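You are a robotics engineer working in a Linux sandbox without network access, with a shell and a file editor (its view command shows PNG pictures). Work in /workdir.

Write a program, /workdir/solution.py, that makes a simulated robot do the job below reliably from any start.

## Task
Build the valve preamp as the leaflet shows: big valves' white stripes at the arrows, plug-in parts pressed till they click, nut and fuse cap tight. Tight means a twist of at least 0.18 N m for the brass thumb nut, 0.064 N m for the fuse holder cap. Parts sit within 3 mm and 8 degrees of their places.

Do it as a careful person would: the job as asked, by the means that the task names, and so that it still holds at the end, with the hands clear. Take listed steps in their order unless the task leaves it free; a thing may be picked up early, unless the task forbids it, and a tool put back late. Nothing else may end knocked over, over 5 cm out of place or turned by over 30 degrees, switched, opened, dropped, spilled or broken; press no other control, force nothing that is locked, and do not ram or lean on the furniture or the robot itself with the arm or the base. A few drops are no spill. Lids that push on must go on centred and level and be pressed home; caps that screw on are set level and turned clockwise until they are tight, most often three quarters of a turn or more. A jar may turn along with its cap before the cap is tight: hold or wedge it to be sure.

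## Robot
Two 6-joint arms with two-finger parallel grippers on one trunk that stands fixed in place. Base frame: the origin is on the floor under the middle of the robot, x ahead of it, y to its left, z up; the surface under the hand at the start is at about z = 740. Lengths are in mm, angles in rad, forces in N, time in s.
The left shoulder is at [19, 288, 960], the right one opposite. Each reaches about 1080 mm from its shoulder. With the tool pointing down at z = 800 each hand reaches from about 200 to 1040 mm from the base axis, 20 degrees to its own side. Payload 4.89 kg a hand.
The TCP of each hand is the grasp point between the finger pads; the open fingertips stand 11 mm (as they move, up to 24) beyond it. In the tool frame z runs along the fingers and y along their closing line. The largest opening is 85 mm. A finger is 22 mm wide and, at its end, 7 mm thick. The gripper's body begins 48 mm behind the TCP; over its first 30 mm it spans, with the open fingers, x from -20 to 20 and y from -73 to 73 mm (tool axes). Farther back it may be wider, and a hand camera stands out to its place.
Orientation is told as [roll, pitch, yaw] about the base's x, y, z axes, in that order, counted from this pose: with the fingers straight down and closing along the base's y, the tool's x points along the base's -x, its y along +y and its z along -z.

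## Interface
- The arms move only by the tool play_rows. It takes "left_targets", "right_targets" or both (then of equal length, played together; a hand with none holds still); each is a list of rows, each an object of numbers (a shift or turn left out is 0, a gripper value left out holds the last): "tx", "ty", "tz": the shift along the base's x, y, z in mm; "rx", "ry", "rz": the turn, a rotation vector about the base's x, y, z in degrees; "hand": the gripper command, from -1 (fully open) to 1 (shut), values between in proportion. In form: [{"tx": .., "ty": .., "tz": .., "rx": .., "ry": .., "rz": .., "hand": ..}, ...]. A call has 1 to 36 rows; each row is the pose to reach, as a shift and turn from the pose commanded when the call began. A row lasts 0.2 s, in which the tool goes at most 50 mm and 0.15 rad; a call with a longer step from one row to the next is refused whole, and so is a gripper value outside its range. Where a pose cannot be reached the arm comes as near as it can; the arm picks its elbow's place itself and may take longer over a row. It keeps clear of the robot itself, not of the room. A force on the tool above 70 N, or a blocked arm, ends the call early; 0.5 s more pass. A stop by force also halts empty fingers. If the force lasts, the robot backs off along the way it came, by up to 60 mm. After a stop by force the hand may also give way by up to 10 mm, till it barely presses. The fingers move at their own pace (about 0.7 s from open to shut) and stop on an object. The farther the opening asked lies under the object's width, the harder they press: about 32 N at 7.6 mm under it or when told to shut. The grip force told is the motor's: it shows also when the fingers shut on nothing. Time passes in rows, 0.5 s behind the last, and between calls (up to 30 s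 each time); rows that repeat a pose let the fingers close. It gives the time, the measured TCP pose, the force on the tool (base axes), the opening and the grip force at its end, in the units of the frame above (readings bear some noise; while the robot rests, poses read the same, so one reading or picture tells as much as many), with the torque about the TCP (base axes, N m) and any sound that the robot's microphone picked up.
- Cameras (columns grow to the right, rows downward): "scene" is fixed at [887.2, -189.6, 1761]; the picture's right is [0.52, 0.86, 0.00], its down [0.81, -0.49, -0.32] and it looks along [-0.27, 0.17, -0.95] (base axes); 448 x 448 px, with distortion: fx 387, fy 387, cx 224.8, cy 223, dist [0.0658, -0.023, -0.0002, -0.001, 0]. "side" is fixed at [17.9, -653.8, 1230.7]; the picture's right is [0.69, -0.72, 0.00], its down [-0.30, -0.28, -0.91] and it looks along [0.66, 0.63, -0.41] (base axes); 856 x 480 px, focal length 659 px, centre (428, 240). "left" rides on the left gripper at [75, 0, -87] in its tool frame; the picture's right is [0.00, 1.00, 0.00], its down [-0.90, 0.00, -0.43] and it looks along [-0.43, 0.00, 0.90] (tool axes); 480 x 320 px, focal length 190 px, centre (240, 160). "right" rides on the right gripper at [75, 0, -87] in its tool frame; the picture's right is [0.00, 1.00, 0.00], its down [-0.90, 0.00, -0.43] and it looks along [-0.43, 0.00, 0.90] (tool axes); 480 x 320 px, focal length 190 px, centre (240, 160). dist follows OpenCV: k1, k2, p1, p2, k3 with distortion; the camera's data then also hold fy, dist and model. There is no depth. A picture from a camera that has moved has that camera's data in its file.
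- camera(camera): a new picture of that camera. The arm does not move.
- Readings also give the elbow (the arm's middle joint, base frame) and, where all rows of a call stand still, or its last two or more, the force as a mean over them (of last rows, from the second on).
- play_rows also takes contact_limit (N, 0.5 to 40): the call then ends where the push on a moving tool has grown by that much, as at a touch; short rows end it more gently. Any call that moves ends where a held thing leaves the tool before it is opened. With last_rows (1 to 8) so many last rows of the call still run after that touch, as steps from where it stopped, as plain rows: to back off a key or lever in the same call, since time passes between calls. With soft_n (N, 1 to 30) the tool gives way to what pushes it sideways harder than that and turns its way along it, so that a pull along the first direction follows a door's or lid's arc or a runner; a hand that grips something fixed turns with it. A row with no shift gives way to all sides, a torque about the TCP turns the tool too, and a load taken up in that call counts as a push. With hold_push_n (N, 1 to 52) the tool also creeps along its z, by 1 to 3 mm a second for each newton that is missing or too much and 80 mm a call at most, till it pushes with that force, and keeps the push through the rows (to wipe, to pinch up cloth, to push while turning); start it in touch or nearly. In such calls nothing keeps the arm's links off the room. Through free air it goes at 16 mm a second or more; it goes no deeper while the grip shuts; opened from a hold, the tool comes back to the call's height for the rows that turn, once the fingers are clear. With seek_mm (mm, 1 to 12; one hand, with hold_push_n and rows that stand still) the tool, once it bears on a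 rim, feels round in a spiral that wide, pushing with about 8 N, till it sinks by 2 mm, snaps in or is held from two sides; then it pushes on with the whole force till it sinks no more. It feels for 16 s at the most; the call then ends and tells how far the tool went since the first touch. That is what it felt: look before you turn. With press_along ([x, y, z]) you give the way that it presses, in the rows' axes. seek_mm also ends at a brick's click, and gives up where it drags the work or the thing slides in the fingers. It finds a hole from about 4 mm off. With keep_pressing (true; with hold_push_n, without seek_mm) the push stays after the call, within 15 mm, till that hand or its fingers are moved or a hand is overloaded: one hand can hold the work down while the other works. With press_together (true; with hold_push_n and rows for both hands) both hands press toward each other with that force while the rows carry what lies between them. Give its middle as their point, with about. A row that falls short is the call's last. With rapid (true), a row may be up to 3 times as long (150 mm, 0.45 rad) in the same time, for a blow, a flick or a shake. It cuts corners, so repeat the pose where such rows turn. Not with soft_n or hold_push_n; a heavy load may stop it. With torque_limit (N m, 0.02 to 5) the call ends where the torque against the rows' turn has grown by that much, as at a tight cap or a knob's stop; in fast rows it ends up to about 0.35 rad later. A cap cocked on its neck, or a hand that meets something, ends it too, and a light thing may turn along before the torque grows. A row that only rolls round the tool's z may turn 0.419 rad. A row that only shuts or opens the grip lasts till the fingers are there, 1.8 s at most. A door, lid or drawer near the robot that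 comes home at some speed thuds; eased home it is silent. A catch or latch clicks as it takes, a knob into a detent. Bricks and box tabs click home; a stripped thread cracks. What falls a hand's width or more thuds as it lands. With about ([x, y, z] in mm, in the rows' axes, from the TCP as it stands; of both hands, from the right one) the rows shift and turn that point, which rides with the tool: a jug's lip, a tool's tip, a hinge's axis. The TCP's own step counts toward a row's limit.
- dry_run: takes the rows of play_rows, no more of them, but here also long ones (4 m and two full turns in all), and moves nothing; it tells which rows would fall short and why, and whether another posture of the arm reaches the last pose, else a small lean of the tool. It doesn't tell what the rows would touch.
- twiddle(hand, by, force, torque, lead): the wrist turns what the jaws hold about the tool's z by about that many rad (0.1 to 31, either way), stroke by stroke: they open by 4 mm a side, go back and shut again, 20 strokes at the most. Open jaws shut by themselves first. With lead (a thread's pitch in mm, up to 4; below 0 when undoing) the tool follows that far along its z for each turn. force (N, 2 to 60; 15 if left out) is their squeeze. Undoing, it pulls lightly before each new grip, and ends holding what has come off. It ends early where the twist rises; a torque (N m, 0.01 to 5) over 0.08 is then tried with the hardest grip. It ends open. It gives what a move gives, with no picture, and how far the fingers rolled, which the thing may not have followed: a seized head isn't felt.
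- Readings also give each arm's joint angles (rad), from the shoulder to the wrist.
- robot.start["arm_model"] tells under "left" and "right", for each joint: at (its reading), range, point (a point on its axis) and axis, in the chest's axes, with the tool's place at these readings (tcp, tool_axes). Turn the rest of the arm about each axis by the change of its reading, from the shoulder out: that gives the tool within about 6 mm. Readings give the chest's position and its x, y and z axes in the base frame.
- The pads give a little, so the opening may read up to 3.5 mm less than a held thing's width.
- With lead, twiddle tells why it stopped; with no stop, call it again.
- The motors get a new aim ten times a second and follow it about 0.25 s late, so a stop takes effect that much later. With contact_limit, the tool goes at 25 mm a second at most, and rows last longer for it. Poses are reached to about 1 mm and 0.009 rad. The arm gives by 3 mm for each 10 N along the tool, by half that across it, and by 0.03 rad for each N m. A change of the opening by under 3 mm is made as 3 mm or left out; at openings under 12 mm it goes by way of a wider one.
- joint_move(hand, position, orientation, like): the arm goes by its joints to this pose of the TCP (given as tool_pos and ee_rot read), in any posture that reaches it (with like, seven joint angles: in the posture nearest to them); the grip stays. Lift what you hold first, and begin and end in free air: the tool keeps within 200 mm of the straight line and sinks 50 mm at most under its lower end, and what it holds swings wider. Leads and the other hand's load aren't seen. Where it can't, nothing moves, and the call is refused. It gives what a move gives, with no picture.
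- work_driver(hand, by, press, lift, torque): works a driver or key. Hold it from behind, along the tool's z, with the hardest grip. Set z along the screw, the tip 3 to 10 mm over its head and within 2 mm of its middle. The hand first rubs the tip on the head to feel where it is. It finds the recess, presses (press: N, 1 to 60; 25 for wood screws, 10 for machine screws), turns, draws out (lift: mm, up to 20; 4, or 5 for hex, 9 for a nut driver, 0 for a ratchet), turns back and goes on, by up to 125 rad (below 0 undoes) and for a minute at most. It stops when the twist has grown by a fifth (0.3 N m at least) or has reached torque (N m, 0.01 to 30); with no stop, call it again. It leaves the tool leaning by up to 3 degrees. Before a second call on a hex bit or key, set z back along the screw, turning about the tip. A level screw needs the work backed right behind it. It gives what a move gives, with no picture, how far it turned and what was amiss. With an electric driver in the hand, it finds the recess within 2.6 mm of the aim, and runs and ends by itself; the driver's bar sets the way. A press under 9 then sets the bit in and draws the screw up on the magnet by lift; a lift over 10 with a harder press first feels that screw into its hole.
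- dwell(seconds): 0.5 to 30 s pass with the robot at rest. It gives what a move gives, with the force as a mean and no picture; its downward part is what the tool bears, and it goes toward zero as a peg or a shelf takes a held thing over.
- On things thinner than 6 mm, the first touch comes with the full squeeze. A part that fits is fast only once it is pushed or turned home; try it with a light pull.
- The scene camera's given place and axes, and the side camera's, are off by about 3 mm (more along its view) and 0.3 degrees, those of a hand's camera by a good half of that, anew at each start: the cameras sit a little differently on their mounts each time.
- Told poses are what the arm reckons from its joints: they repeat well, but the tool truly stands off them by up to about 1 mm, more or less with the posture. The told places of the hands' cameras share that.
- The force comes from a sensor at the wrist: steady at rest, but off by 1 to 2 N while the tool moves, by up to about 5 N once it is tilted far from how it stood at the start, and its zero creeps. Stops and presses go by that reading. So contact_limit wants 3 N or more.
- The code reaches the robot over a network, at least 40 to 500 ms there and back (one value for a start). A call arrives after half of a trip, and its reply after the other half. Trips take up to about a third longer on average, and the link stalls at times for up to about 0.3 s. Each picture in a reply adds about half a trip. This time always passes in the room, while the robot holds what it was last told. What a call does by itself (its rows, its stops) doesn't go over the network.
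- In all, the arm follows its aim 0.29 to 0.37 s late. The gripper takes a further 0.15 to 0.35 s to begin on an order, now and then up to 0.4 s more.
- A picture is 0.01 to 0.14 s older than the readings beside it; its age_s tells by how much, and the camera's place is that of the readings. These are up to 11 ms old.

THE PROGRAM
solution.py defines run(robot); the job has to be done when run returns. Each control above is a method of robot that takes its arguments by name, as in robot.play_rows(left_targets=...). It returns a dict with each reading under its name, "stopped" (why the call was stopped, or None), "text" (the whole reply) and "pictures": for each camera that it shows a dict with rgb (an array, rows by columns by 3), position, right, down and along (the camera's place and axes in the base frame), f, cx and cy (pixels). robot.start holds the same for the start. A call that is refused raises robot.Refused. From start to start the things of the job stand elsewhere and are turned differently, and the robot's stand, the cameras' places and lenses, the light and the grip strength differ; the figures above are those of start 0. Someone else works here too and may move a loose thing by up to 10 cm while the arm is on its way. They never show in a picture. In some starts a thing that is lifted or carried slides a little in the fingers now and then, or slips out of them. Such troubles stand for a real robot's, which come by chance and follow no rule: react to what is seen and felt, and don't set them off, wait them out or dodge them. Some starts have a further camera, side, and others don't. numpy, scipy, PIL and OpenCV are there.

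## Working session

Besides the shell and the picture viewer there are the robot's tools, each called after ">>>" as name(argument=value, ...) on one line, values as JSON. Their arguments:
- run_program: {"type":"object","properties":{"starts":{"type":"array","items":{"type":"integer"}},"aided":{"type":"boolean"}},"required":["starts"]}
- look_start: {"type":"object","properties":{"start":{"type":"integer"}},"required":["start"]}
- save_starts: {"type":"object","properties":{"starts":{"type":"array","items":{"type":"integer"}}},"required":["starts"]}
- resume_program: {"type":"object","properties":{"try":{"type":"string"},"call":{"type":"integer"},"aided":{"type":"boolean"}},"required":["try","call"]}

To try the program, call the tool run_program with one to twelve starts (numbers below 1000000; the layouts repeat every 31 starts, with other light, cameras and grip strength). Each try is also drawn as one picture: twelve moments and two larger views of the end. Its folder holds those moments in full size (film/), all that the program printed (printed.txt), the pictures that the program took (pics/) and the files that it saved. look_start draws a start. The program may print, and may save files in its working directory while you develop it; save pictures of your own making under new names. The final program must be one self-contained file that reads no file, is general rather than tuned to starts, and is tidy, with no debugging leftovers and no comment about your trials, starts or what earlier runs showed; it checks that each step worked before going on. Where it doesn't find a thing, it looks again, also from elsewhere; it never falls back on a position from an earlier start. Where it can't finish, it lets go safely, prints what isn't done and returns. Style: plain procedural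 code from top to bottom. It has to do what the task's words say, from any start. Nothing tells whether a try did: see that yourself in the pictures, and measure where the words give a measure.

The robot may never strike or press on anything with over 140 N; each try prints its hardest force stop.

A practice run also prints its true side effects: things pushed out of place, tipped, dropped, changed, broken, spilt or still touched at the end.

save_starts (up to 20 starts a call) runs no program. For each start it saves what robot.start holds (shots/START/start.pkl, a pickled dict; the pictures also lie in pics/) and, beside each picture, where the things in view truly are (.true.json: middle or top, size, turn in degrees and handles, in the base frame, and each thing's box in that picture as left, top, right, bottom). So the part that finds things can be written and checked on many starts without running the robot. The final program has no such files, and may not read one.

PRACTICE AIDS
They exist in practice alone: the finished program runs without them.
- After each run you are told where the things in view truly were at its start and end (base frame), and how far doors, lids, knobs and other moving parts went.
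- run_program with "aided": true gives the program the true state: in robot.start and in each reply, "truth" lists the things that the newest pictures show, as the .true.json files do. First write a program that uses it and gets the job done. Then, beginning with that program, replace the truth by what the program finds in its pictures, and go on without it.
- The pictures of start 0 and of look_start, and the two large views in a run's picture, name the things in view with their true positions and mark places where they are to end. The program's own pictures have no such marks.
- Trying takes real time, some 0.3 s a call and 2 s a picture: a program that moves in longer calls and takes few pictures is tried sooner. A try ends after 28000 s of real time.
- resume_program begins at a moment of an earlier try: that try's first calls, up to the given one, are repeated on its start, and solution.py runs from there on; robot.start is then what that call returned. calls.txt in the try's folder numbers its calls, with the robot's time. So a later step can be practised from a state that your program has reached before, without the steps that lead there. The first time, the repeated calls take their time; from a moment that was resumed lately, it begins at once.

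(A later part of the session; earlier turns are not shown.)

```bash
cd /workdir && cat src/60_room.py src/70_taking.py
```

```text
# ---------------------------------------------------------------- room to move

# Heights over the chassis: of a seated part's foot, and of the rim that its foot passes on the way there.
SEATING = dict(pad=(0, 54), transformer=(4, 54), disc=(34, 54), nut=(39.5, 54), fuse=(0, 19), cap=(12, 19), rectifier=(1, 12),
               output=(1, 12), capacitor=(0, 12), small=(2, 9), knob=(4, 14), shield=(0, 58))


def seated_part(kind, site):
    return make_part(kind, placed(cell.chassis, [*SITES[site], SEATING[kind][0] + LENGTH[kind] / 2]), UP)


def seated_parts():
    return [seated_part(kind, site) for kind, site in cell.seated]


def same_place(part, other, tolerance):
    return part.kind == other.kind and norm(part.middle - other.middle) < tolerance


def held_part(hand):
    position, rot = tool_pose(hand)
    return moved(cell.held[hand], rot, position)


@lru_cache(maxsize=None)
def revolved(profile):
    """Points about 3 mm apart on the surface that a profile of heights and radii sweeps about the z axis."""
    rings = []
    for a, b in zip(profile, profile[1:]):
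        for height, radius in np.linspace(a, b, int(norm(np.subtract(b, a)) / 3) + 2):
            rings += [radius * heading(angle) + height * UP for angle in np.linspace(0, 2 * np.pi, int(radius * 2) + 1, endpoint=False)]
    return np.array(rings)


def part_surface(part):
    profile = [(0, 0)] + [pair for h0, h1, r0, r1, *_ in SECTIONS[part.kind] for pair in ((h0, r0), (h1, r1))] + [(LENGTH[part.kind], 0)]
    return revolved(tuple(profile)) @ frame(part.axis).T + along_part(part, 0)


def block_of(part):
    return part.middle, frame(part.axis), np.array([0, 0, LENGTH[part.kind] / 2]), RADIUS[part.kind]


def obstacles(without=None):
    """Points on everything that stands on the table, but for one part."""
    chassis = [box_surface((-150, -85, -48), (150, 85, 0), 4)]
    chassis += [revolved(((0, radius), (height, radius), (height, 0))) + [*SITES[site], 0] for site, (radius, height) in FITTINGS.items()]
    stands = [revolved(((0, radius), (height, radius), (height, 0))) + [u, v, 0] for u, v, radius, height in STANDS]
    sheet = leaflet_points(*lattice(np.linspace(-1, 1, 60) * (LEAFLET_HALF + 3), np.linspace(-5, LEAFLET_HEIGHT, 40)).reshape(-1, 2).T)
    parts = [part_surface(part) for part in cell.loose + seated_parts() if not (without and same_place(part, without, 0.1))]
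    mat = stands + [edge[0] for edge in rectangle(*MAT_HALF, -2, 3)]
    return np.concatenate([placed(cell.chassis, np.concatenate(chassis)), placed(cell.mat, np.concatenate(mat)),
                           placed(cell.leaflet, sheet - [0, 4, 0])] + parts)


def room_for(position, rot, blocks, cloud):
    """The least distance, up to 30 mm, between blocks that ride with the tool and the points of a cloud or the ground."""
    points = (cloud - position) @ rot
    points = points[(np.abs(points[:, 0]) < 130) & (np.abs(points[:, 1]) < 110) & (points[:, 2] < 150)]
    room = 30.0
    for middle, axes, half, rounding in blocks:
        near = points[np.abs(points[:, 2] - middle[2]) < np.abs(axes[2]) @ half + rounding + room]
        beyond = np.abs((near - middle) @ axes) - half
        aside = np.hypot(*np.maximum(beyond[:, :2], 0).T) + np.minimum(beyond[:, :2].max(1), 0) - rounding
        gaps = np.hypot(np.maximum(aside, 0), np.maximum(beyond[:, 2], 0)) + np.minimum(np.maximum(aside, beyond[:, 2]), 0)
        room = gaps.min(initial=room)
    tips = np.concatenate([middle + CORNERS * half @ axes.T for middle, axes, half, _ in blocks[:4]]) @ rot.T + position
    return min(room, 3 * (tips[:, 2] - ground_height(tips)).min() + 3)


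def arm_fits(hand, position, rot, cloud):
    """Whether the arm reaches this pose with its wrist and forearm well clear of everything."""
    joints, reached = inverse(hand, position, rot)
    points = forward(hand, joints)[2]
    links = np.vstack([points[4], np.linspace(points[3], points[2], 5)])
    return reached and links[:, 2].min() > MAT_Z + 90 and min(norm(cloud - link).min() for link in links) > 85


def travel(hand, position, rot, opening=None):
    """Take a hand, and what it holds, to a pose in free air: straight if there is room, else up, across and down."""
    cloud, (start, start_rot) = obstacles(), tool_pose(hand)
    blocks = gripper_blocks(opening_of(hand)) + gripper_blocks(opening or opening_of(hand))[:10]
    if hand in cell.held:
        blocks.append(block_of(cell.held[hand]))
    way = way_to(hand, position, rot)
    count = 2 + int(norm(position - start) / 20 + norm(turn_between(start_rot, rot)) / 0.3)
    rots = [way(share)[1] for share in np.linspace(0, 1, count)]
    needed = min(22, min(room_for(*pose, blocks, cloud) for pose in ((start, start_rot), (position, rot))) - 2)
    for height in (0, 860, 900, 940, 980, 1030, 1080):
        first, last = (np.r_[end[:2], max(end[2], height)] for end in (start, position))
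        if all(room_for(*pose, blocks, cloud) > (needed if height == 0 else 22) for pose in zip(np.linspace(first, last, count), rots)):
            break
    pace = 0.7 if hand in cell.held else 1.0
    if first[2] > start[2] + 1:
        move({hand: (first, start_rot)}, pace=pace)
    if last[2] > position[2] + 1:
        move({hand: (last, rot)}, opening, pace)
    return move({hand: (position, rot)}, opening, pace)


# ---------------------------------------------------------------- keeping track of the loose parts

def hand_for(point):
    return "left" if point[1] > 0 else "right"


def look_at_table(hand):
    view = look(hand)
    weigh_colours(view)
    return view


def look_from(hand, spots, side, lowest):
    """Pictures from over these spots, each from as low as there is room."""
    park(OTHER[hand])
    cloud, blocks, views = obstacles(), gripper_blocks(FULL_OPENING), []
    for spot in spots:
        poses = [looking_pose(hand, spot, side, lowest + rise) for rise in (0, 25, 55, 90, 140, 210)]
        travel(hand, *next((pose for pose in poses if room_for(*pose, blocks, cloud) > 25), poses[-1]), FULL_OPENING)
        views.append(look_at_table(hand))
    return views


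def look_around(hand, part):
    """Three close pictures of a part: from two opposite sides, which are its ends if it lies, and from between them."""
    lying = part.axis[2] < 0.8
    along = unit(part.axis * [1, 1, 0]) if lying else heading(cell.mat[3] + np.pi / 2)
    side = np.cross(along, UP)
    side, reach = side * np.sign(side @ tool_pose(hand)[1][:, 0] + 1e-6), 90 + lying * LENGTH[part.kind] / 3
    spots = [part.middle + ahead * along + aside * side for ahead, aside in ((-reach, 20), (reach, 20), (0, 95))]
    return look_from(hand, spots, side, 830 if lying else 850)


def loose_parts(kind):
    return [part for part in cell.loose if part.kind == kind and not part.missed]


def known_parts():
    return [part for part in cell.loose if not part.missed] + seated_parts() + [held_part(hand) for hand in cell.held]


def update_parts(views, point=None):
    """Check the loose parts around a point against new pictures, and look for those that are no longer where they were."""
    for i, part in enumerate(cell.loose):
        if not part.missed and (point is None or norm(part.middle - point) < 110):
            fit = settle(part, views, 2, 0.08)
            if fit.score > SURE:
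                cell.loose[i] = fit
            else:
                part.missed = True
                cell.lost.append(part.middle)
    for part in find_parts(views, known_parts(), point):
        stale = [old for old in cell.loose if old.missed and old.kind == part.kind]
        forget(min(stale, key=lambda old: norm(old.middle - part.middle), default=None))
        cell.loose.append(part)


def forget(part):
    cell.loose = [other for other in cell.loose if other is not part]


def search_for(kind):
    """Look around each place where a part was lost and then, if there is none of this kind, all over the table."""
    while cell.lost:
        point = np.r_[cell.lost.pop()[:2], MAT_Z]
        if len(known_parts()) < sum(COUNTS.values()):
            views = look_from(hand_for(point), point + RING[::2] * 120, heading(cell.mat[3]), 890)
            others = list(cell.lost)
            update_parts(views, point)
            cell.lost = others
    for height in (945, 1000):
        if not loose_parts(kind):
            for hand in HANDS:
                park(hand)
            views = survey_views(height)
            for view in views:
                weigh_colours(view)
            update_parts(views)
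    if not loose_parts(kind):
        raise Trouble(f"the {kind} was not found")


# ---------------------------------------------------------------- taking a part and putting it down

# For a grip from the top: the part's width and how far the fingertips may reach down it.
# For a grip from the side, which leaves the top free for the other hand: heights over the foot, with the widths there.
GRIPS = dict(pad=(56, (5, 3), ()), transformer=(56.5, (22, 17), ((4, 57),)), disc=(50, (9, 6), ()), nut=(25, (11, 8, 6), ((-3, 25),)),
             fuse=(6.3, (10, 7), ((7, 6.3),)), cap=(22, (15, 11, 8), ((-1, 22),)), rectifier=(32, (22,), ((21.5, 30.5), (65, 42))),
             output=(28.2, (26, 20), ((21.5, 30.5), (44, 28.2))), capacitor=(24.4, (18, 13), ((10, 24.4), (3, 24.4))),
             small=(20.8, (24, 19), ((18, 20.8), (13, 20.8))), shield=(28.5, (20, 14), ((24, 28.5), (10, 28.5))),
             knob=(29, (13, 9, 6.5), ((-4, 29),)))


def grip_at(part, height, rot, width, inset, gap, cost):
    """A grip with the part's axis, at this height, so far in from the fingertips; the open fingers leave this gap."""
    position = along_part(part, height) - rot[:, 2] * (fingertip(width) - inset)
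    return SimpleNamespace(kind=part.kind, middle=part.middle, position=position, rot=rot, width=width, gap=gap, cost=cost,
                           opening=min(width + 2 * gap, FULL_OPENING))


def top_grips(part, slants, reference=(1, 0, 0), count=24):
    width, depths, _ = GRIPS[part.kind]
    for angle, slant, (rank, depth), gap in product(np.arange(count) * 2 * np.pi / count, slants, enumerate(depths), (7, 4.5, 3)):
        rot = frame(-part.axis, reference) @ turn(UP * angle) @ turn([0, slant, 0])
        yield grip_at(part, LENGTH[part.kind] - depth + 4, rot, width, 4, gap, 1.2 * rank + 7 * abs(slant))


def side_grips(part, places):
    for roll, slant, way, (rank, (height, width)), inset, gap in product(
            np.radians([0, -12, 12, -25, 25, -38, 38]), np.radians([0, -12, 12, -25, -38]), (-1, 1), enumerate(places), (9, 4.5), (7, 4.5, 3)):
        across = turn(part.axis * roll) @ frame(part.axis, -UP)[:, 0]
        rot = frame(across * np.cos(slant) - part.axis * np.sin(slant), way * part.axis)
        yield grip_at(part, height, rot, width, min(inset, width / 2 - 0.5), gap, 3 + 0.7 * rank + 4 * abs(slant) + 0.8 * (inset < 9))


def any_places(kind):
    """Heights and widths for side grips all along a part, from its middle outward; they serve only to move it."""
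    heights = LENGTH[kind] * np.array([0.5, 0.65, 0.35, 0.8, 0.2, 0.95, 0.05])
    return [(height, 2 * max(radius_at(kind, height + rise) for rise in range(-9, 10))) for height in heights]


def rate_grips(grips, cloud):
    """The grips from best to worst, by the room that they leave the fingers."""
    blocks = lru_cache(maxsize=None)(lambda shut, opening: gripper_blocks(shut)[:2] + gripper_blocks(opening))
    for grip in grips:
        grip.room = min(room_for(grip.position, grip.rot, blocks(grip.width, grip.opening), cloud), grip.gap)
        grip.merit = 1.5 * min(grip.room, 3.5) + 0.5 * grip.room - grip.cost
    return sorted(grips, key=lambda grip: -grip.merit)


def backed_off(position, rot, distance):
    return position - rot[:, 2] * distance, rot


def plan_grip(part, places):
    """The best grip on a loose part that one of the arms can take, by the top or at these places on its side."""
    grips = list(top_grips(part, np.radians([0, -12, 12, -24, 24, -35, 35]))) if part.axis[2] > 0.4 else []
    grips += list(side_grips(part, places)) if part.axis[2] < 0.8 else []
    grips = [grip for grip in grips if grip.rot[2, 2] < -0.68]
    for grip in grips:
        grip.cost += 3 * np.arccos(min(1, -grip.rot[2, 2])) + 0.1 * (grip.rot[:, 0] @ unit(part.middle * [1, 1, 0]))
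        grip.cost += sum(2.5 for old in cell.failed if norm(old.position - grip.position) < 6 and abs(old.rot[:, 1] @ grip.rot[:, 1]) > 0.98)
    cloud, refused = obstacles(part), []
    for grip in rate_grips(grips, cloud[norm(cloud - part.middle) < 380]):
        for hand in (hand_for(part.middle), OTHER[hand_for(part.middle)]):
            poses = [backed_off(grip.position, grip.rot, 60), (grip.position, grip.rot)]
            like_refused = any(hand == other and norm(rot[:, 2] - grip.rot[:, 2]) < 0.05 and rot[:, 0] @ grip.rot[:, 0] > 0.5
                               for other, rot in refused)
            if not like_refused and all(arm_fits(hand, *pose, cloud) for pose in poses):
                park(OTHER[hand])
                if can_reach(hand, poses):
                    grip.hand = hand
                    return grip
                refused.append((hand, grip.rot))
    raise Trouble(f"the {part.kind} is out of reach")


def force_along(hand):
    return -np.dot(cell.reading[hand + "_wrist_force"], tool_pose(hand)[1][:, 2])


def relax(hand):
    """Draw back until the tool barely presses."""
    if force_along(hand) > 3:
        shift_by(hand, -0.3 * (force_along(hand) - 1) * tool_pose(hand)[1][:, 2])


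def feel_towards(hand, goal, limit):
    """Go slowly to a point, or as far as the first touch; tell by how much the tool stays short of it."""
    for _ in range(3):
        before = tool_pose(hand)[0]
        if not shift_by(hand, goal - before, contact_limit=limit) or norm(tool_pose(hand)[0] - before) < 1:
            break
    return (goal - tool_pose(hand)[0]) @ tool_pose(hand)[1][:, 2]


def close_on(hand, part, grip):
    """Go straight in from where the hand stands, feeling for anything in the way, and shut the fingers on the part."""
    short = feel_towards(hand, grip.position, 6)
    if short < 4:
        relax(hand)
        set_grip(hand, 0)
    if short >= 4 or abs(opening_of(hand) - grip.width) > 4.5:
        cell.failed.append(grip)
        set_grip(hand, grip.opening)
        shift_by(hand, -50 * grip.rot[:, 2])
        raise Trouble(f"the {part.kind} was not gripped")
    position, rot = tool_pose(hand)
    held = moved(part, rot.T, -rot.T @ position)
    cell.held[hand] = changed(held, middle=held.middle * [1, 0, 1], axis=unit(held.axis * [1, 0, 1]), width=opening_of(hand), stripe=None)


def look_closely(part):
    """The part as close pictures show it now."""
    update_parts(look_around(hand_for(part.middle), part), part.middle)
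    fresh = min(loose_parts(part.kind), key=lambda other: norm(other.middle - part.middle), default=None)
    if fresh is None or norm(fresh.middle - part.middle) > 25:
        raise Trouble(f"the {part.kind} has moved")
    return fresh


def take(part, grip):
    """Take a part with this grip, unless a last picture from just before it shows that it has gone."""
    hand = grip.hand
    reach = max((part_surface(part) - grip.position) @ -grip.rot[:, 2]) + fingertip(grip.opening)
    travel(hand, *backed_off(grip.position, grip.rot, reach + 22), grip.opening)
    views = [look_at_table(hand)]
    fit = refine(part, views, [1.5, 1.5, 0.5], 0.02)
    part.doubted = not part.doubted and (rate_fit(fit, views) < 0.5 or norm(fit.middle - part.middle) > 4)
    if part.doubted:
        raise Trouble(f"the {part.kind} may have moved")
    close_on(hand, part, grip)
    forget(part)
    cell.clicked = False
    shift_by(hand, 60 * UP, 12)
    return hand


def ease_of(part):
    """Which part of a kind comes first: one that is in the way on the chassis, then one that stands free."""
    room = cKDTree(obstacles(part)).query(part_surface(part))[0].min()
    return 50 * (ground_height(part.middle) > MAT_Z) + 5 * part.axis[2] + min(room, 12)


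def choose(kind):
    """The loose part of this kind that is to be fitted next."""
    search_for(kind)
    return look_closely(max(loose_parts(kind), key=ease_of))


def pick_up(part):
    """Take a part so that it can be fitted; one that is hemmed in is first moved into the open."""
    grip = plan_grip(part, GRIPS[part.kind][2])
    if grip.room < 1 and part.axis[2] < 0.8:
        other = plan_grip(part, any_places(part.kind))
        if other.room > grip.room + 1:
            part = look_closely(put_down(take(part, other)))
            grip = plan_grip(part, GRIPS[part.kind][2])
    take(part, grip)


def held_by_top(hand):
    return cell.held[hand].axis[2] < -0.7


def put_down(hand):
    """Set what a hand holds on a free spot of the mat: upright if it is held by the top, else lying."""
    park(OTHER[hand])
    part, cloud, upright = cell.held[hand], obstacles(), held_by_top(hand)
    spots = placed(cell.mat, lattice(np.arange(-360, 361, 15), np.arange(-105, 106, 15), [0]).reshape(-1, 3))
    merits = np.minimum(cKDTree(cloud[:, :2]).query(spots[:, :2])[0], LENGTH[part.kind] / 2 + 20) - 0.04 * norm(spots - tool_pose(hand)[0])
    merits -= 100 * ((ground_height(spots) > MAT_Z) | (norm(spots[:, :2]) < 350) | (spots[:, 1] * OUTWARD[hand] < -200))
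    blocks, choices = gripper_blocks(part.width + 14) + [block_of(part)], []
    for spot, way in product(spots[np.argsort(-merits)[:40:3]], RING):
        rot = frame(UP, way) @ frame(part.axis, (1, 0, 0)).T if upright else frame(way, -UP) @ frame(part.axis, UP).T
        position = spot + UP * (LENGTH[part.kind] / 2 if upright else RADIUS[part.kind]) - rot @ part.middle
        choices.append((room_for(position + 6 * UP, rot, blocks, cloud) + rot[:, 0] @ tool_pose(hand)[1][:, 0], position, rot))
    for _, position, rot in sorted(choices, key=lambda choice: -choice[0]):
        if arm_fits(hand, position, rot, cloud) and can_reach(hand, [(position + 30 * UP, rot), (position, rot)]):
            travel(hand, position + 30 * UP, rot)
            feel_towards(hand, position - 8 * UP, 4)
            cell.loose.append(held_part(hand))
            let_go(hand, part.width + 14, 60)
            return cell.loose[-1]
    raise Trouble(f"no free spot for the {part.kind} is within reach")


def let_go(hand, opening, distance):
    relax(hand)
    del cell.held[hand]
    set_grip(hand, opening)
    shift_by(hand, -distance * tool_pose(hand)[1][:, 2])


def may_roll_off(part):
    ends = local(cell.table, part.middle + np.outer((-70, 70), unit(np.cross(part.axis, UP))))
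    return part.axis[2] < 0.3 and (ends[:, 0].max() > 0 or ends[:, 1].min() < 0)


def secure_parts():
    """Move into the middle of the mat what lies where it could roll off the table."""
    for part in [part for part in cell.loose if not part.missed and may_roll_off(part)][:1]:
        part = look_closely(part)
        put_down(take(part, plan_grip(part, any_places(part.kind))))
        secure_parts()
```

```bash
cd /workdir && cat src/75_in_hand.py src/80_fitting.py src/90_job.py
```

```text
# ---------------------------------------------------------------- a part in the hand


def slanting(hand):
    """The direction of a hand's fingers when the two hands meet."""
    return unit([0, -OUTWARD[hand], -1])


def meeting_point():
    """A place over the front of the mat where the two hands can meet, just clear of what stands there."""
    point = np.clip(placed(cell.mat, [0, -90, 0]), (470, -100, 0), (620, 100, 2000))
    cloud = obstacles()
    return np.r_[point[:2], cloud[norm(cloud[:, :2] - point[:2]) < 130, 2].max(initial=830) + 100]


def carried_along(view, before, after):
    """The view as it would be had the camera gone along with a tool from one pose to another."""
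    rot = after[1] @ before[1].T
    return dict(view, eye=after[0] + rot @ (view["eye"] - before[0]), axes=view["axes"] @ rot.T)


def refit_held(hand, views, spread):
    """Fit the held part to pictures of it. The pads keep it midway between them, so it slides only in their plane."""
    part, rot = held_part(hand), tool_pose(hand)[1]
    size = max(LENGTH[part.kind], 32)
    slides = product((0, -1.5 * spread, 1.5 * spread), np.linspace(-0.04, 0.08, 10) * size * spread)
    starts = [changed(part, middle=part.middle + rot @ [x, 0, z]) for x, z in slides]
    doubt = (0.35 if held_by_top(hand) else 0.8) / size
    return max((refine(start, views, [spread, 0.4, spread], [0.04 * spread, 0.01], (4, 2.5, 1.5, 1, 0.7), rot) for start in starts),
               key=lambda fit: fit.found - doubt * norm(fit.middle - part.middle))


def hold_as(hand, part):
    position, rot = tool_pose(hand)
    cell.held[hand] = moved(part, rot.T, -rot.T @ position)


def base_brightness(part, view):
    """Directions from a big valve's axis, a degree apart on the side that a view shows, and how bright its base is there."""
    outward = np.array([heading(angle) for angle in np.radians(np.arange(-70, 71))]) @ frame(part.axis, view["eye"] - part.middle).T
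    points = np.array([along_part(part, height) + 15.2 * outward for height in np.linspace(15, 29, 8)])
    return outward, np.log(np.percentile(sample(view["image"], project(view, points)).min(2), 30, axis=0) + 15)


def stripe_in_turn(part, views):
    """Roughly the direction of the white stripe of a valve that was turned before a camera; glints do not turn with it."""
    outward, bright = map(np.array, zip(*(base_brightness(part, view) for view in views)))
    bright = cv2.blur(bright - np.sort(bright, 0)[1], (15, 1)) * np.hanning(301)[80:221]
    i, j = np.unravel_index(bright.argmax(), bright.shape)
    if bright[i, j] < 0.45:
        raise Trouble(f"the stripe of the {part.kind} was not seen")
    return unit(np.maximum(bright[i] - 0.7 * bright[i, j], 0) @ outward[i])


def stripe_in_front(part, view, front):
    """The direction of a valve's stripe that faces roughly to the front: midway between its two sharp edges."""
    outward, bright = base_brightness(part, view)
    slope = np.roll(bright, -4) - np.roll(bright, 4)
    contrast = np.sqrt(np.maximum(np.roll(slope, 10), 0) * np.maximum(-np.roll(slope, -10), 0)) * (outward @ front > 0.85)
    if contrast.max() < 0.15:
        raise Trouble(f"the stripe of the {part.kind} was not seen")
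    near = outward @ outward[contrast.argmax()] > 0.98
    return unit((np.maximum(contrast - 0.5 * contrast.max(), 0) * near) @ outward)


def show(hand):
    """Turn the held part before the other hand's camera to see how it sits in the fingers."""
    watcher, part, point = OTHER[hand], cell.held[hand], meeting_point()
    way, towards = slanting(hand), slanting(watcher)
    position = point - way * part.middle[2]
    rots = [frame(way, towards) @ turn(UP * angle) for angle in np.radians([45, 135, 225, 315])]
    rots = sorted((rot for rot in rots if inverse(hand, position, rot)[1]), key=lambda rot: inverse(hand, position, rot)[0][5])
    if abs(joints_of(hand)[5] - inverse(hand, position, rots[0])[0][5]) > np.pi:
        rots.reverse()
    station = point - towards * (norm(part_surface(part)[:, :2]).max() + 35), frame(towards, way)
    if norm(tool_pose(watcher)[0] - point) < 330:
        move({watcher: backed_off(*station, 100)}, FULL_OPENING)
    travel(hand, position, rots[0])
    travel(watcher, *backed_off(*station, 100), FULL_OPENING)
    move({watcher: station})
    shots = []
    for rot in rots:
        move({hand: (position, rot)})
        view = look(watcher)
        hide_fingers(view, hand)
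        shots.append((dict(view, foreign=True), tool_pose(hand)))
    views = [carried_along(view, pose, tool_pose(hand)) for view, pose in shots]
    move({watcher: backed_off(*station, 100)})
    fit = refit_held(hand, views, 3)
    if fit.found < 0.3:
        fit = max(fit, refit_held(hand, views, 8), key=lambda fit: fit.found)
    if fit.found < 0.18:
        raise Trouble(f"the {part.kind} could not be made out in the fingers")
    views = [dict(shifted(view, fit.slack), free=np.ones_like(view["free"])) for view in views]
    if part.kind in ENDS and part.kind != "small" and not held_by_top(hand):
        fit = right_way_round(fit, views)
    if part.kind in KEYED and held_by_top(hand):
        fit.stripe = stripe_in_turn(fit, views) @ tool_pose(hand)[1]
    hold_as(hand, fit)


def hand_over(giver):
    """Let the other hand take a part, held from the side, by its top; gives that hand."""
    taker, point, held = OTHER[giver], meeting_point(), cell.held[giver]
    rot = frame(-slanting(taker), slanting(giver)) @ frame(held.axis, UP).T
    move({giver: (point - rot @ held.middle, rot)}, pace=0.7)
    position, rot = tool_pose(giver)
    part = held_part(giver)
    cloud = np.concatenate([block_surface(block, 3) for block in gripper_blocks(opening_of(giver))[:-1]]) @ rot.T + position
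    grips = list(top_grips(part, [0], slanting(giver), 4))
    for grip in grips:
        grip.cost += 1 - grip.rot[:, 0] @ tool_pose(taker)[1][:, 0]
    grip = next((grip for grip in rate_grips(grips, cloud) if grip.room > -1 and inverse(taker, grip.position, grip.rot)[1]), None)
    if grip is None:
        put_down(giver)
        raise Trouble(f"the top of the {part.kind} was not free for the other hand")
    move({taker: backed_off(grip.position, grip.rot, 110)}, grip.opening)
    move({taker: backed_off(grip.position, grip.rot, 35)})
    close_on(taker, part, grip)
    let_go(giver, held.width + 14, 110)
    return taker


# ---------------------------------------------------------------- putting a part in its place

PLUG_IN = ("rectifier", "output", "capacitor", "small", "knob", "shield")
TALL = ("fuse", "rectifier", "output", "capacitor", "small", "shield")
TIGHT = dict(nut=0.3, cap=0.09)
# How far short of its seat a part may be let go, where that is more than usual.
LEEWAY = dict(pad=12, transformer=12, disc=12, fuse=12, rectifier=6, output=6)


def relocate_chassis(view):
    """Fit the chassis to a picture taken over it, leaving out what the parts cover; if it has gone, find it anew."""
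    view = dict(view, free=view["free"].copy())
    for part in seated_parts() + [held_part(hand) for hand in cell.held]:
        paint(view["free"], view, rings_of(part, 2), 0)
    pose, found = fit_edges(lambda x: [(view, *edges_at(CHASSIS_EDGES, x))], cell.chassis, (2, 2, 0.05, 0.01), (3, 2, 1.5, 1, 0.7))
    if found < 0.25:
        calibrate(OTHER[view["hand"]], (950, 1000))
        raise Trouble("the chassis has moved")
    cell.chassis = pose


def pose_over(hand, site, height, yaw):
    """The tool's pose that holds its part upright with the foot this high over a site, turned to this yaw."""
    part = cell.held[hand]
    rot = frame(UP, heading(yaw)) @ frame(part.axis, (1, 0, 0) if part.stripe is None else part.stripe).T
    return placed(cell.chassis, [*SITES[site], height]) - rot @ along_part(part, 0), rot


def choose_yaw(hand, site):
    """The yaw at which to seat the held part: a big valve's stripe has to face the arrow, any other wants room."""
    part, cloud = cell.held[hand], obstacles()
    if part.stripe is None:
        yaws, costs = cell.chassis[3] + np.arange(24) * np.pi / 12, np.zeros(24)
    else:
        yaws, costs = cell.chassis[3] - np.pi / 2 + np.array([0, 0.13, -0.13]), np.array([0, 20, 20])
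    poses = [pose_over(hand, site, SEATING[part.kind][0] + 6, yaw) for yaw in yaws]
    blocks = gripper_blocks(part.width + 12)
    merits = [min(room_for(*pose, blocks, cloud), 12) - 0.3 * abs(inverse(hand, *pose)[0][5]) for pose in poses] - costs
    for i in np.argsort(-merits):
        if arm_fits(hand, *poses[i], cloud):
            return yaws[i]
    raise Trouble(f"the place of the {part.kind} is out of reach")


def foot_height(hand):
    return along_part(held_part(hand), 0)[2] - DECK_Z


def lower(hand, height):
    """Lower the held part until its foot is at this height or bears on something."""
    feel_towards(hand, tool_pose(hand)[0] + UP * (height - foot_height(hand)), 4)


def push(hand, force, rows, **options):
    if not cell.clicked:
        play({hand: [as_row()] * rows}, hold_push_n=force, press_along=[0, 0, -1], **options)


def bring_to_site(hand, site):
    """Hold the part a little over the rim of its site, as judged from a picture of the chassis."""
    kind = cell.held[hand].kind
    park(OTHER[hand])
    yaw = choose_yaw(hand, site)
    travel(hand, *pose_over(hand, site, SEATING[kind][1] + 30, yaw))
    relocate_chassis(look(hand))
    align(hand, *pose_over(hand, site, SEATING[kind][1] + 10, yaw))


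def leave_or_lift(hand, site, home):
    """Let go of a part that is in its site; lift one that is not, for another attempt."""
    part = cell.held[hand]
    if not home:
        shift_by(hand, UP * (SEATING[part.kind][1] + 30 - foot_height(hand)), 10)
        raise Trouble(f"the {part.kind} did not go home")
    cell.seated.append((part.kind, site))
    let_go(hand, part.width + 12, 25 + LENGTH[part.kind] - part.middle[2])


def seat(hand, site, again):
    """Lower the held part into its site, feeling for the way in where it bears on the rim, and leave it there."""
    kind = cell.held[hand].kind
    goal = dict(nut=48, cap=15).get(kind, SEATING[kind][0])
    bring_to_site(hand, site)
    lower(hand, goal - 1)
    # A big valve that stays up is most likely standing on its key, so it is looked at again before any feeling about.
    for count in range(2 if again or kind not in KEYED else 0):
        if foot_height(hand) > goal + 4.5 or (kind in TIGHT and count == 0):
            push(hand, 9, 5, seek_mm=4)
            lower(hand, goal - 1)
    if kind in PLUG_IN and kind not in KEYED and foot_height(hand) < goal + 6:
        push(hand, 24, 9)
    leave_or_lift(hand, site, cell.clicked or foot_height(hand) < goal + LEEWAY.get(kind, 4.5))


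def press_home(hand, kind, site):
    """Take a part that stands loose in its socket anew and press it till it clicks; a big valve is first turned to the arrow."""
    part, front = seated_part(kind, site), heading(cell.chassis[3] - np.pi / 2)
    view = look_from(hand, [part.middle + 125 * front], front, 880)[0]
    check_seated(hand, kind, site, view)
    stripe = stripe_in_front(refine(part, [view], [1, 1, 1], 0.005), view, front) if kind in KEYED else None
    grips = [grip for grip in top_grips(moved(part, np.eye(3), UP), [0]) if abs(inverse(hand, grip.position, grip.rot)[0][5]) < 2.4]
    for grip in grips:
        grip.cost += 0.2 * norm(turn_between(tool_pose(hand)[1], grip.rot))
    grip = rate_grips(grips, obstacles(part))[0]
    travel(hand, *backed_off(grip.position, grip.rot, 50), grip.opening)
    align(hand, *backed_off(grip.position, grip.rot, 35))
    close_on(hand, part, grip)
    cell.seated.remove((kind, site))
    if kind in KEYED:
        cell.held[hand].stripe = stripe @ tool_pose(hand)[1]
        move({hand: pose_over(hand, site, foot_height(hand), cell.chassis[3] - np.pi / 2)}, pace=0.3)
    push(hand, 24, 9)
    push(hand, 29, 9)
    leave_or_lift(hand, site, cell.clicked)


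def roll(hand, angle, step, **options):
    """Turn the tool clockwise about its own axis."""
    count, axis = int(np.ceil(abs(angle) / step)), tool_pose(hand)[1][:, 2]
    return play({hand: [as_row(rotation=axis * angle * (i + 1) / count) for i in range(count)]}, **options)


def take_upright(hand, kind, site, height):
    """Take hold of a nut or a cap on its thread, with the wrist wound back for a long stroke."""
    width, depths, _ = GRIPS[kind]
    position = placed(cell.chassis, [*SITES[site], height + LENGTH[kind] - depths[0] + fingertip(width)])
    joints = inverse(hand, position, TOOL_DOWN)[0]
    rot = frame(-UP, forward(hand, np.r_[joints[:5], 2.7 * OUTWARD[hand]])[1][:, 0])
    travel(hand, position + 45 * UP, rot, width + 12)
    relocate_chassis(look(hand))
    position[:2] = placed(cell.chassis, [*SITES[site], 0])[:2]
    align(hand, position + 20 * UP, rot)
    feel_towards(hand, position, 5)
    set_grip(hand, 0)


def twist(hand, kind, angle):
    """Screw on by this angle at the most, and tell whether the part has taken the twist that makes it tight."""
    cell.reading = cell.robot.twiddle(hand=hand, by=angle, force=15, torque=TIGHT[kind], lead=1.0)
    return "rose to the torque" in (cell.reading["stopped"] or "")


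def tighten_nut(hand):
    """Run the nut down in long strokes and, when it binds, twist it tight."""
    position, rot = tool_pose(hand)
    for _ in range(16):
        position[:2] = tool_pose(hand)[0][:2]
        if roll(hand, 5.2, 0.4, hold_push_n=3, torque_limit=0.12) and twist(hand, "nut", 3):
            return True
        set_grip(hand, GRIPS["nut"][0] + 11)
        move({hand: (position, rot)})
        align(hand, position, rot)
        set_grip(hand, 0)
    return False


def tighten(hand, kind, site):
    """Screw the nut or the cap tight, if the fingers find it on its thread."""
    park(OTHER[hand])
    take_upright(hand, kind, site, dict(nut=41, cap=14)[kind])
    there = abs(opening_of(hand) - GRIPS[kind][0]) < 3
    tight = there and (tighten_nut(hand) if kind == "nut" else any(twist(hand, "cap", 14) for _ in range(3)))
    set_grip(hand, GRIPS[kind][0] + 14)
    shift_by(hand, 50 * UP)
    if not there:
        count_as_loose(kind, site)
    if not tight:
        raise Trouble(f"the {kind} did not come tight")


def sits_in_place(part, views):
    fit = refine(part, views, [1.5, 1.5, 1.5], 0.01)
    return fit.found > 0.2 and same_place(fit, part, 3)


def count_as_loose(kind, site):
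    cell.seated.remove((kind, site))
    cell.loose.append(seated_part(kind, site))


def check_seated(hand, kind, site, view):
    """See that a part sits in its place, in this picture or else in closer ones."""
    part = seated_part(kind, site)
    if not sits_in_place(part, [view]) and not sits_in_place(part, look_around(hand, part)):
        count_as_loose(kind, site)
        raise Trouble(f"the {kind} did not stay in its place")


def install(kind, site, again):
    """Bring a part to its site and fasten it there, going on from where an earlier attempt was broken off."""
    if (kind, site) not in cell.seated and not cell.held:
        part = choose(kind)
        if same_place(part, seated_part(kind, site), 3):
            forget(part)
            cell.seated.append((kind, site))
        else:
            pick_up(part)
    hand = next(iter(cell.held), hand_for(seated_part(kind, site).middle))
    if cell.held:
        if not held_by_top(hand):
            show(hand)
            hand = hand_over(hand)
        if kind in TALL or again:
            show(hand)
        seat(hand, site, again)
    if kind in TIGHT:
        tighten(hand, kind, site)
    if kind in PLUG_IN and not cell.clicked:
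        press_home(hand, kind, site)
    check_seated(hand, kind, site, look(hand))


# ---------------------------------------------------------------- the job

STEPS = [("pad", "bolt"), ("transformer", "bolt"), ("disc", "bolt"), ("nut", "bolt"), ("fuse", "fuse"), ("cap", "fuse"),
         ("rectifier", "rect"), ("output", "out1"), ("output", "out2"), ("capacitor", "filter1"), ("capacitor", "filter2"),
         ("small", "input1"), ("small", "input2"), ("knob", "gain"), ("shield", "input1"), ("shield", "input2")]


def take_stock():
    """Find the bench, the leaflet and all the parts."""
    find_bench()
    park("right")
    views = survey_views(915)
    fit_mat(views)
    measure_grey(views)
    find_table(views)
    find_leaflet(views)
    for view in views:
        weigh_colours(view)
    update_parts(views)


def draw_back():
    """Open the empty hands a little and take them out of the way, and lift the one that holds a part."""
    if len(cell.held) == 2:
        giver = next(hand for hand in HANDS if not held_by_top(hand))
        let_go(giver, opening_of(giver) + 14, 110)
    for hand in sorted(HANDS, key=lambda hand: hand in cell.held):
        if hand in cell.held:
            shift_by(hand, UP * max(960 - tool_pose(hand)[0][2], 1))
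        else:
            if cell.reading[hand + "_gripper_force"] > 3:
                set_grip(hand, opening_of(hand) + 12)
            if norm(tool_pose("left")[0] - tool_pose("right")[0]) < 200:
                shift_by(hand, -100 * tool_pose(hand)[1][:, 2])
            park(hand)


def free_hands():
    draw_back()
    for hand in list(cell.held):
        put_down(hand)


def persist(work, attempts):
    """Try a piece of work until it is done; every third attempt begins with empty hands. Tell whether it got done."""
    for attempt in range(attempts):
        try:
            if attempt:
                draw_back() if attempt % 3 else free_hands()
            work(attempt > 0)
            return True
        except (Trouble, cell.robot.Refused) as trouble:
            print(trouble)
    return False


def run(robot):
    vars(cell).update(robot=robot, reading=robot.start, arms=robot.start["arm_model"], dice=np.random.default_rng(1),
                      mount={hand: np.zeros(6) for hand in HANDS}, grey={}, loose=[], seated=[], held={}, lost=[], failed=[],
                      clicked=False)
    undone = list(STEPS)
    if persist(lambda again: take_stock(), 2):
        persist(lambda again: (free_hands() if again else None, secure_parts()), 4)
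        while undone and persist(lambda again: install(*undone[0], again), 8):
            undone.pop(0)
    persist(lambda again: (free_hands(), draw_back()), 3)
    print("not done: " + ", ".join(f"{kind} at {site}" for kind, site in undone) if undone else "the preamp is built")
```

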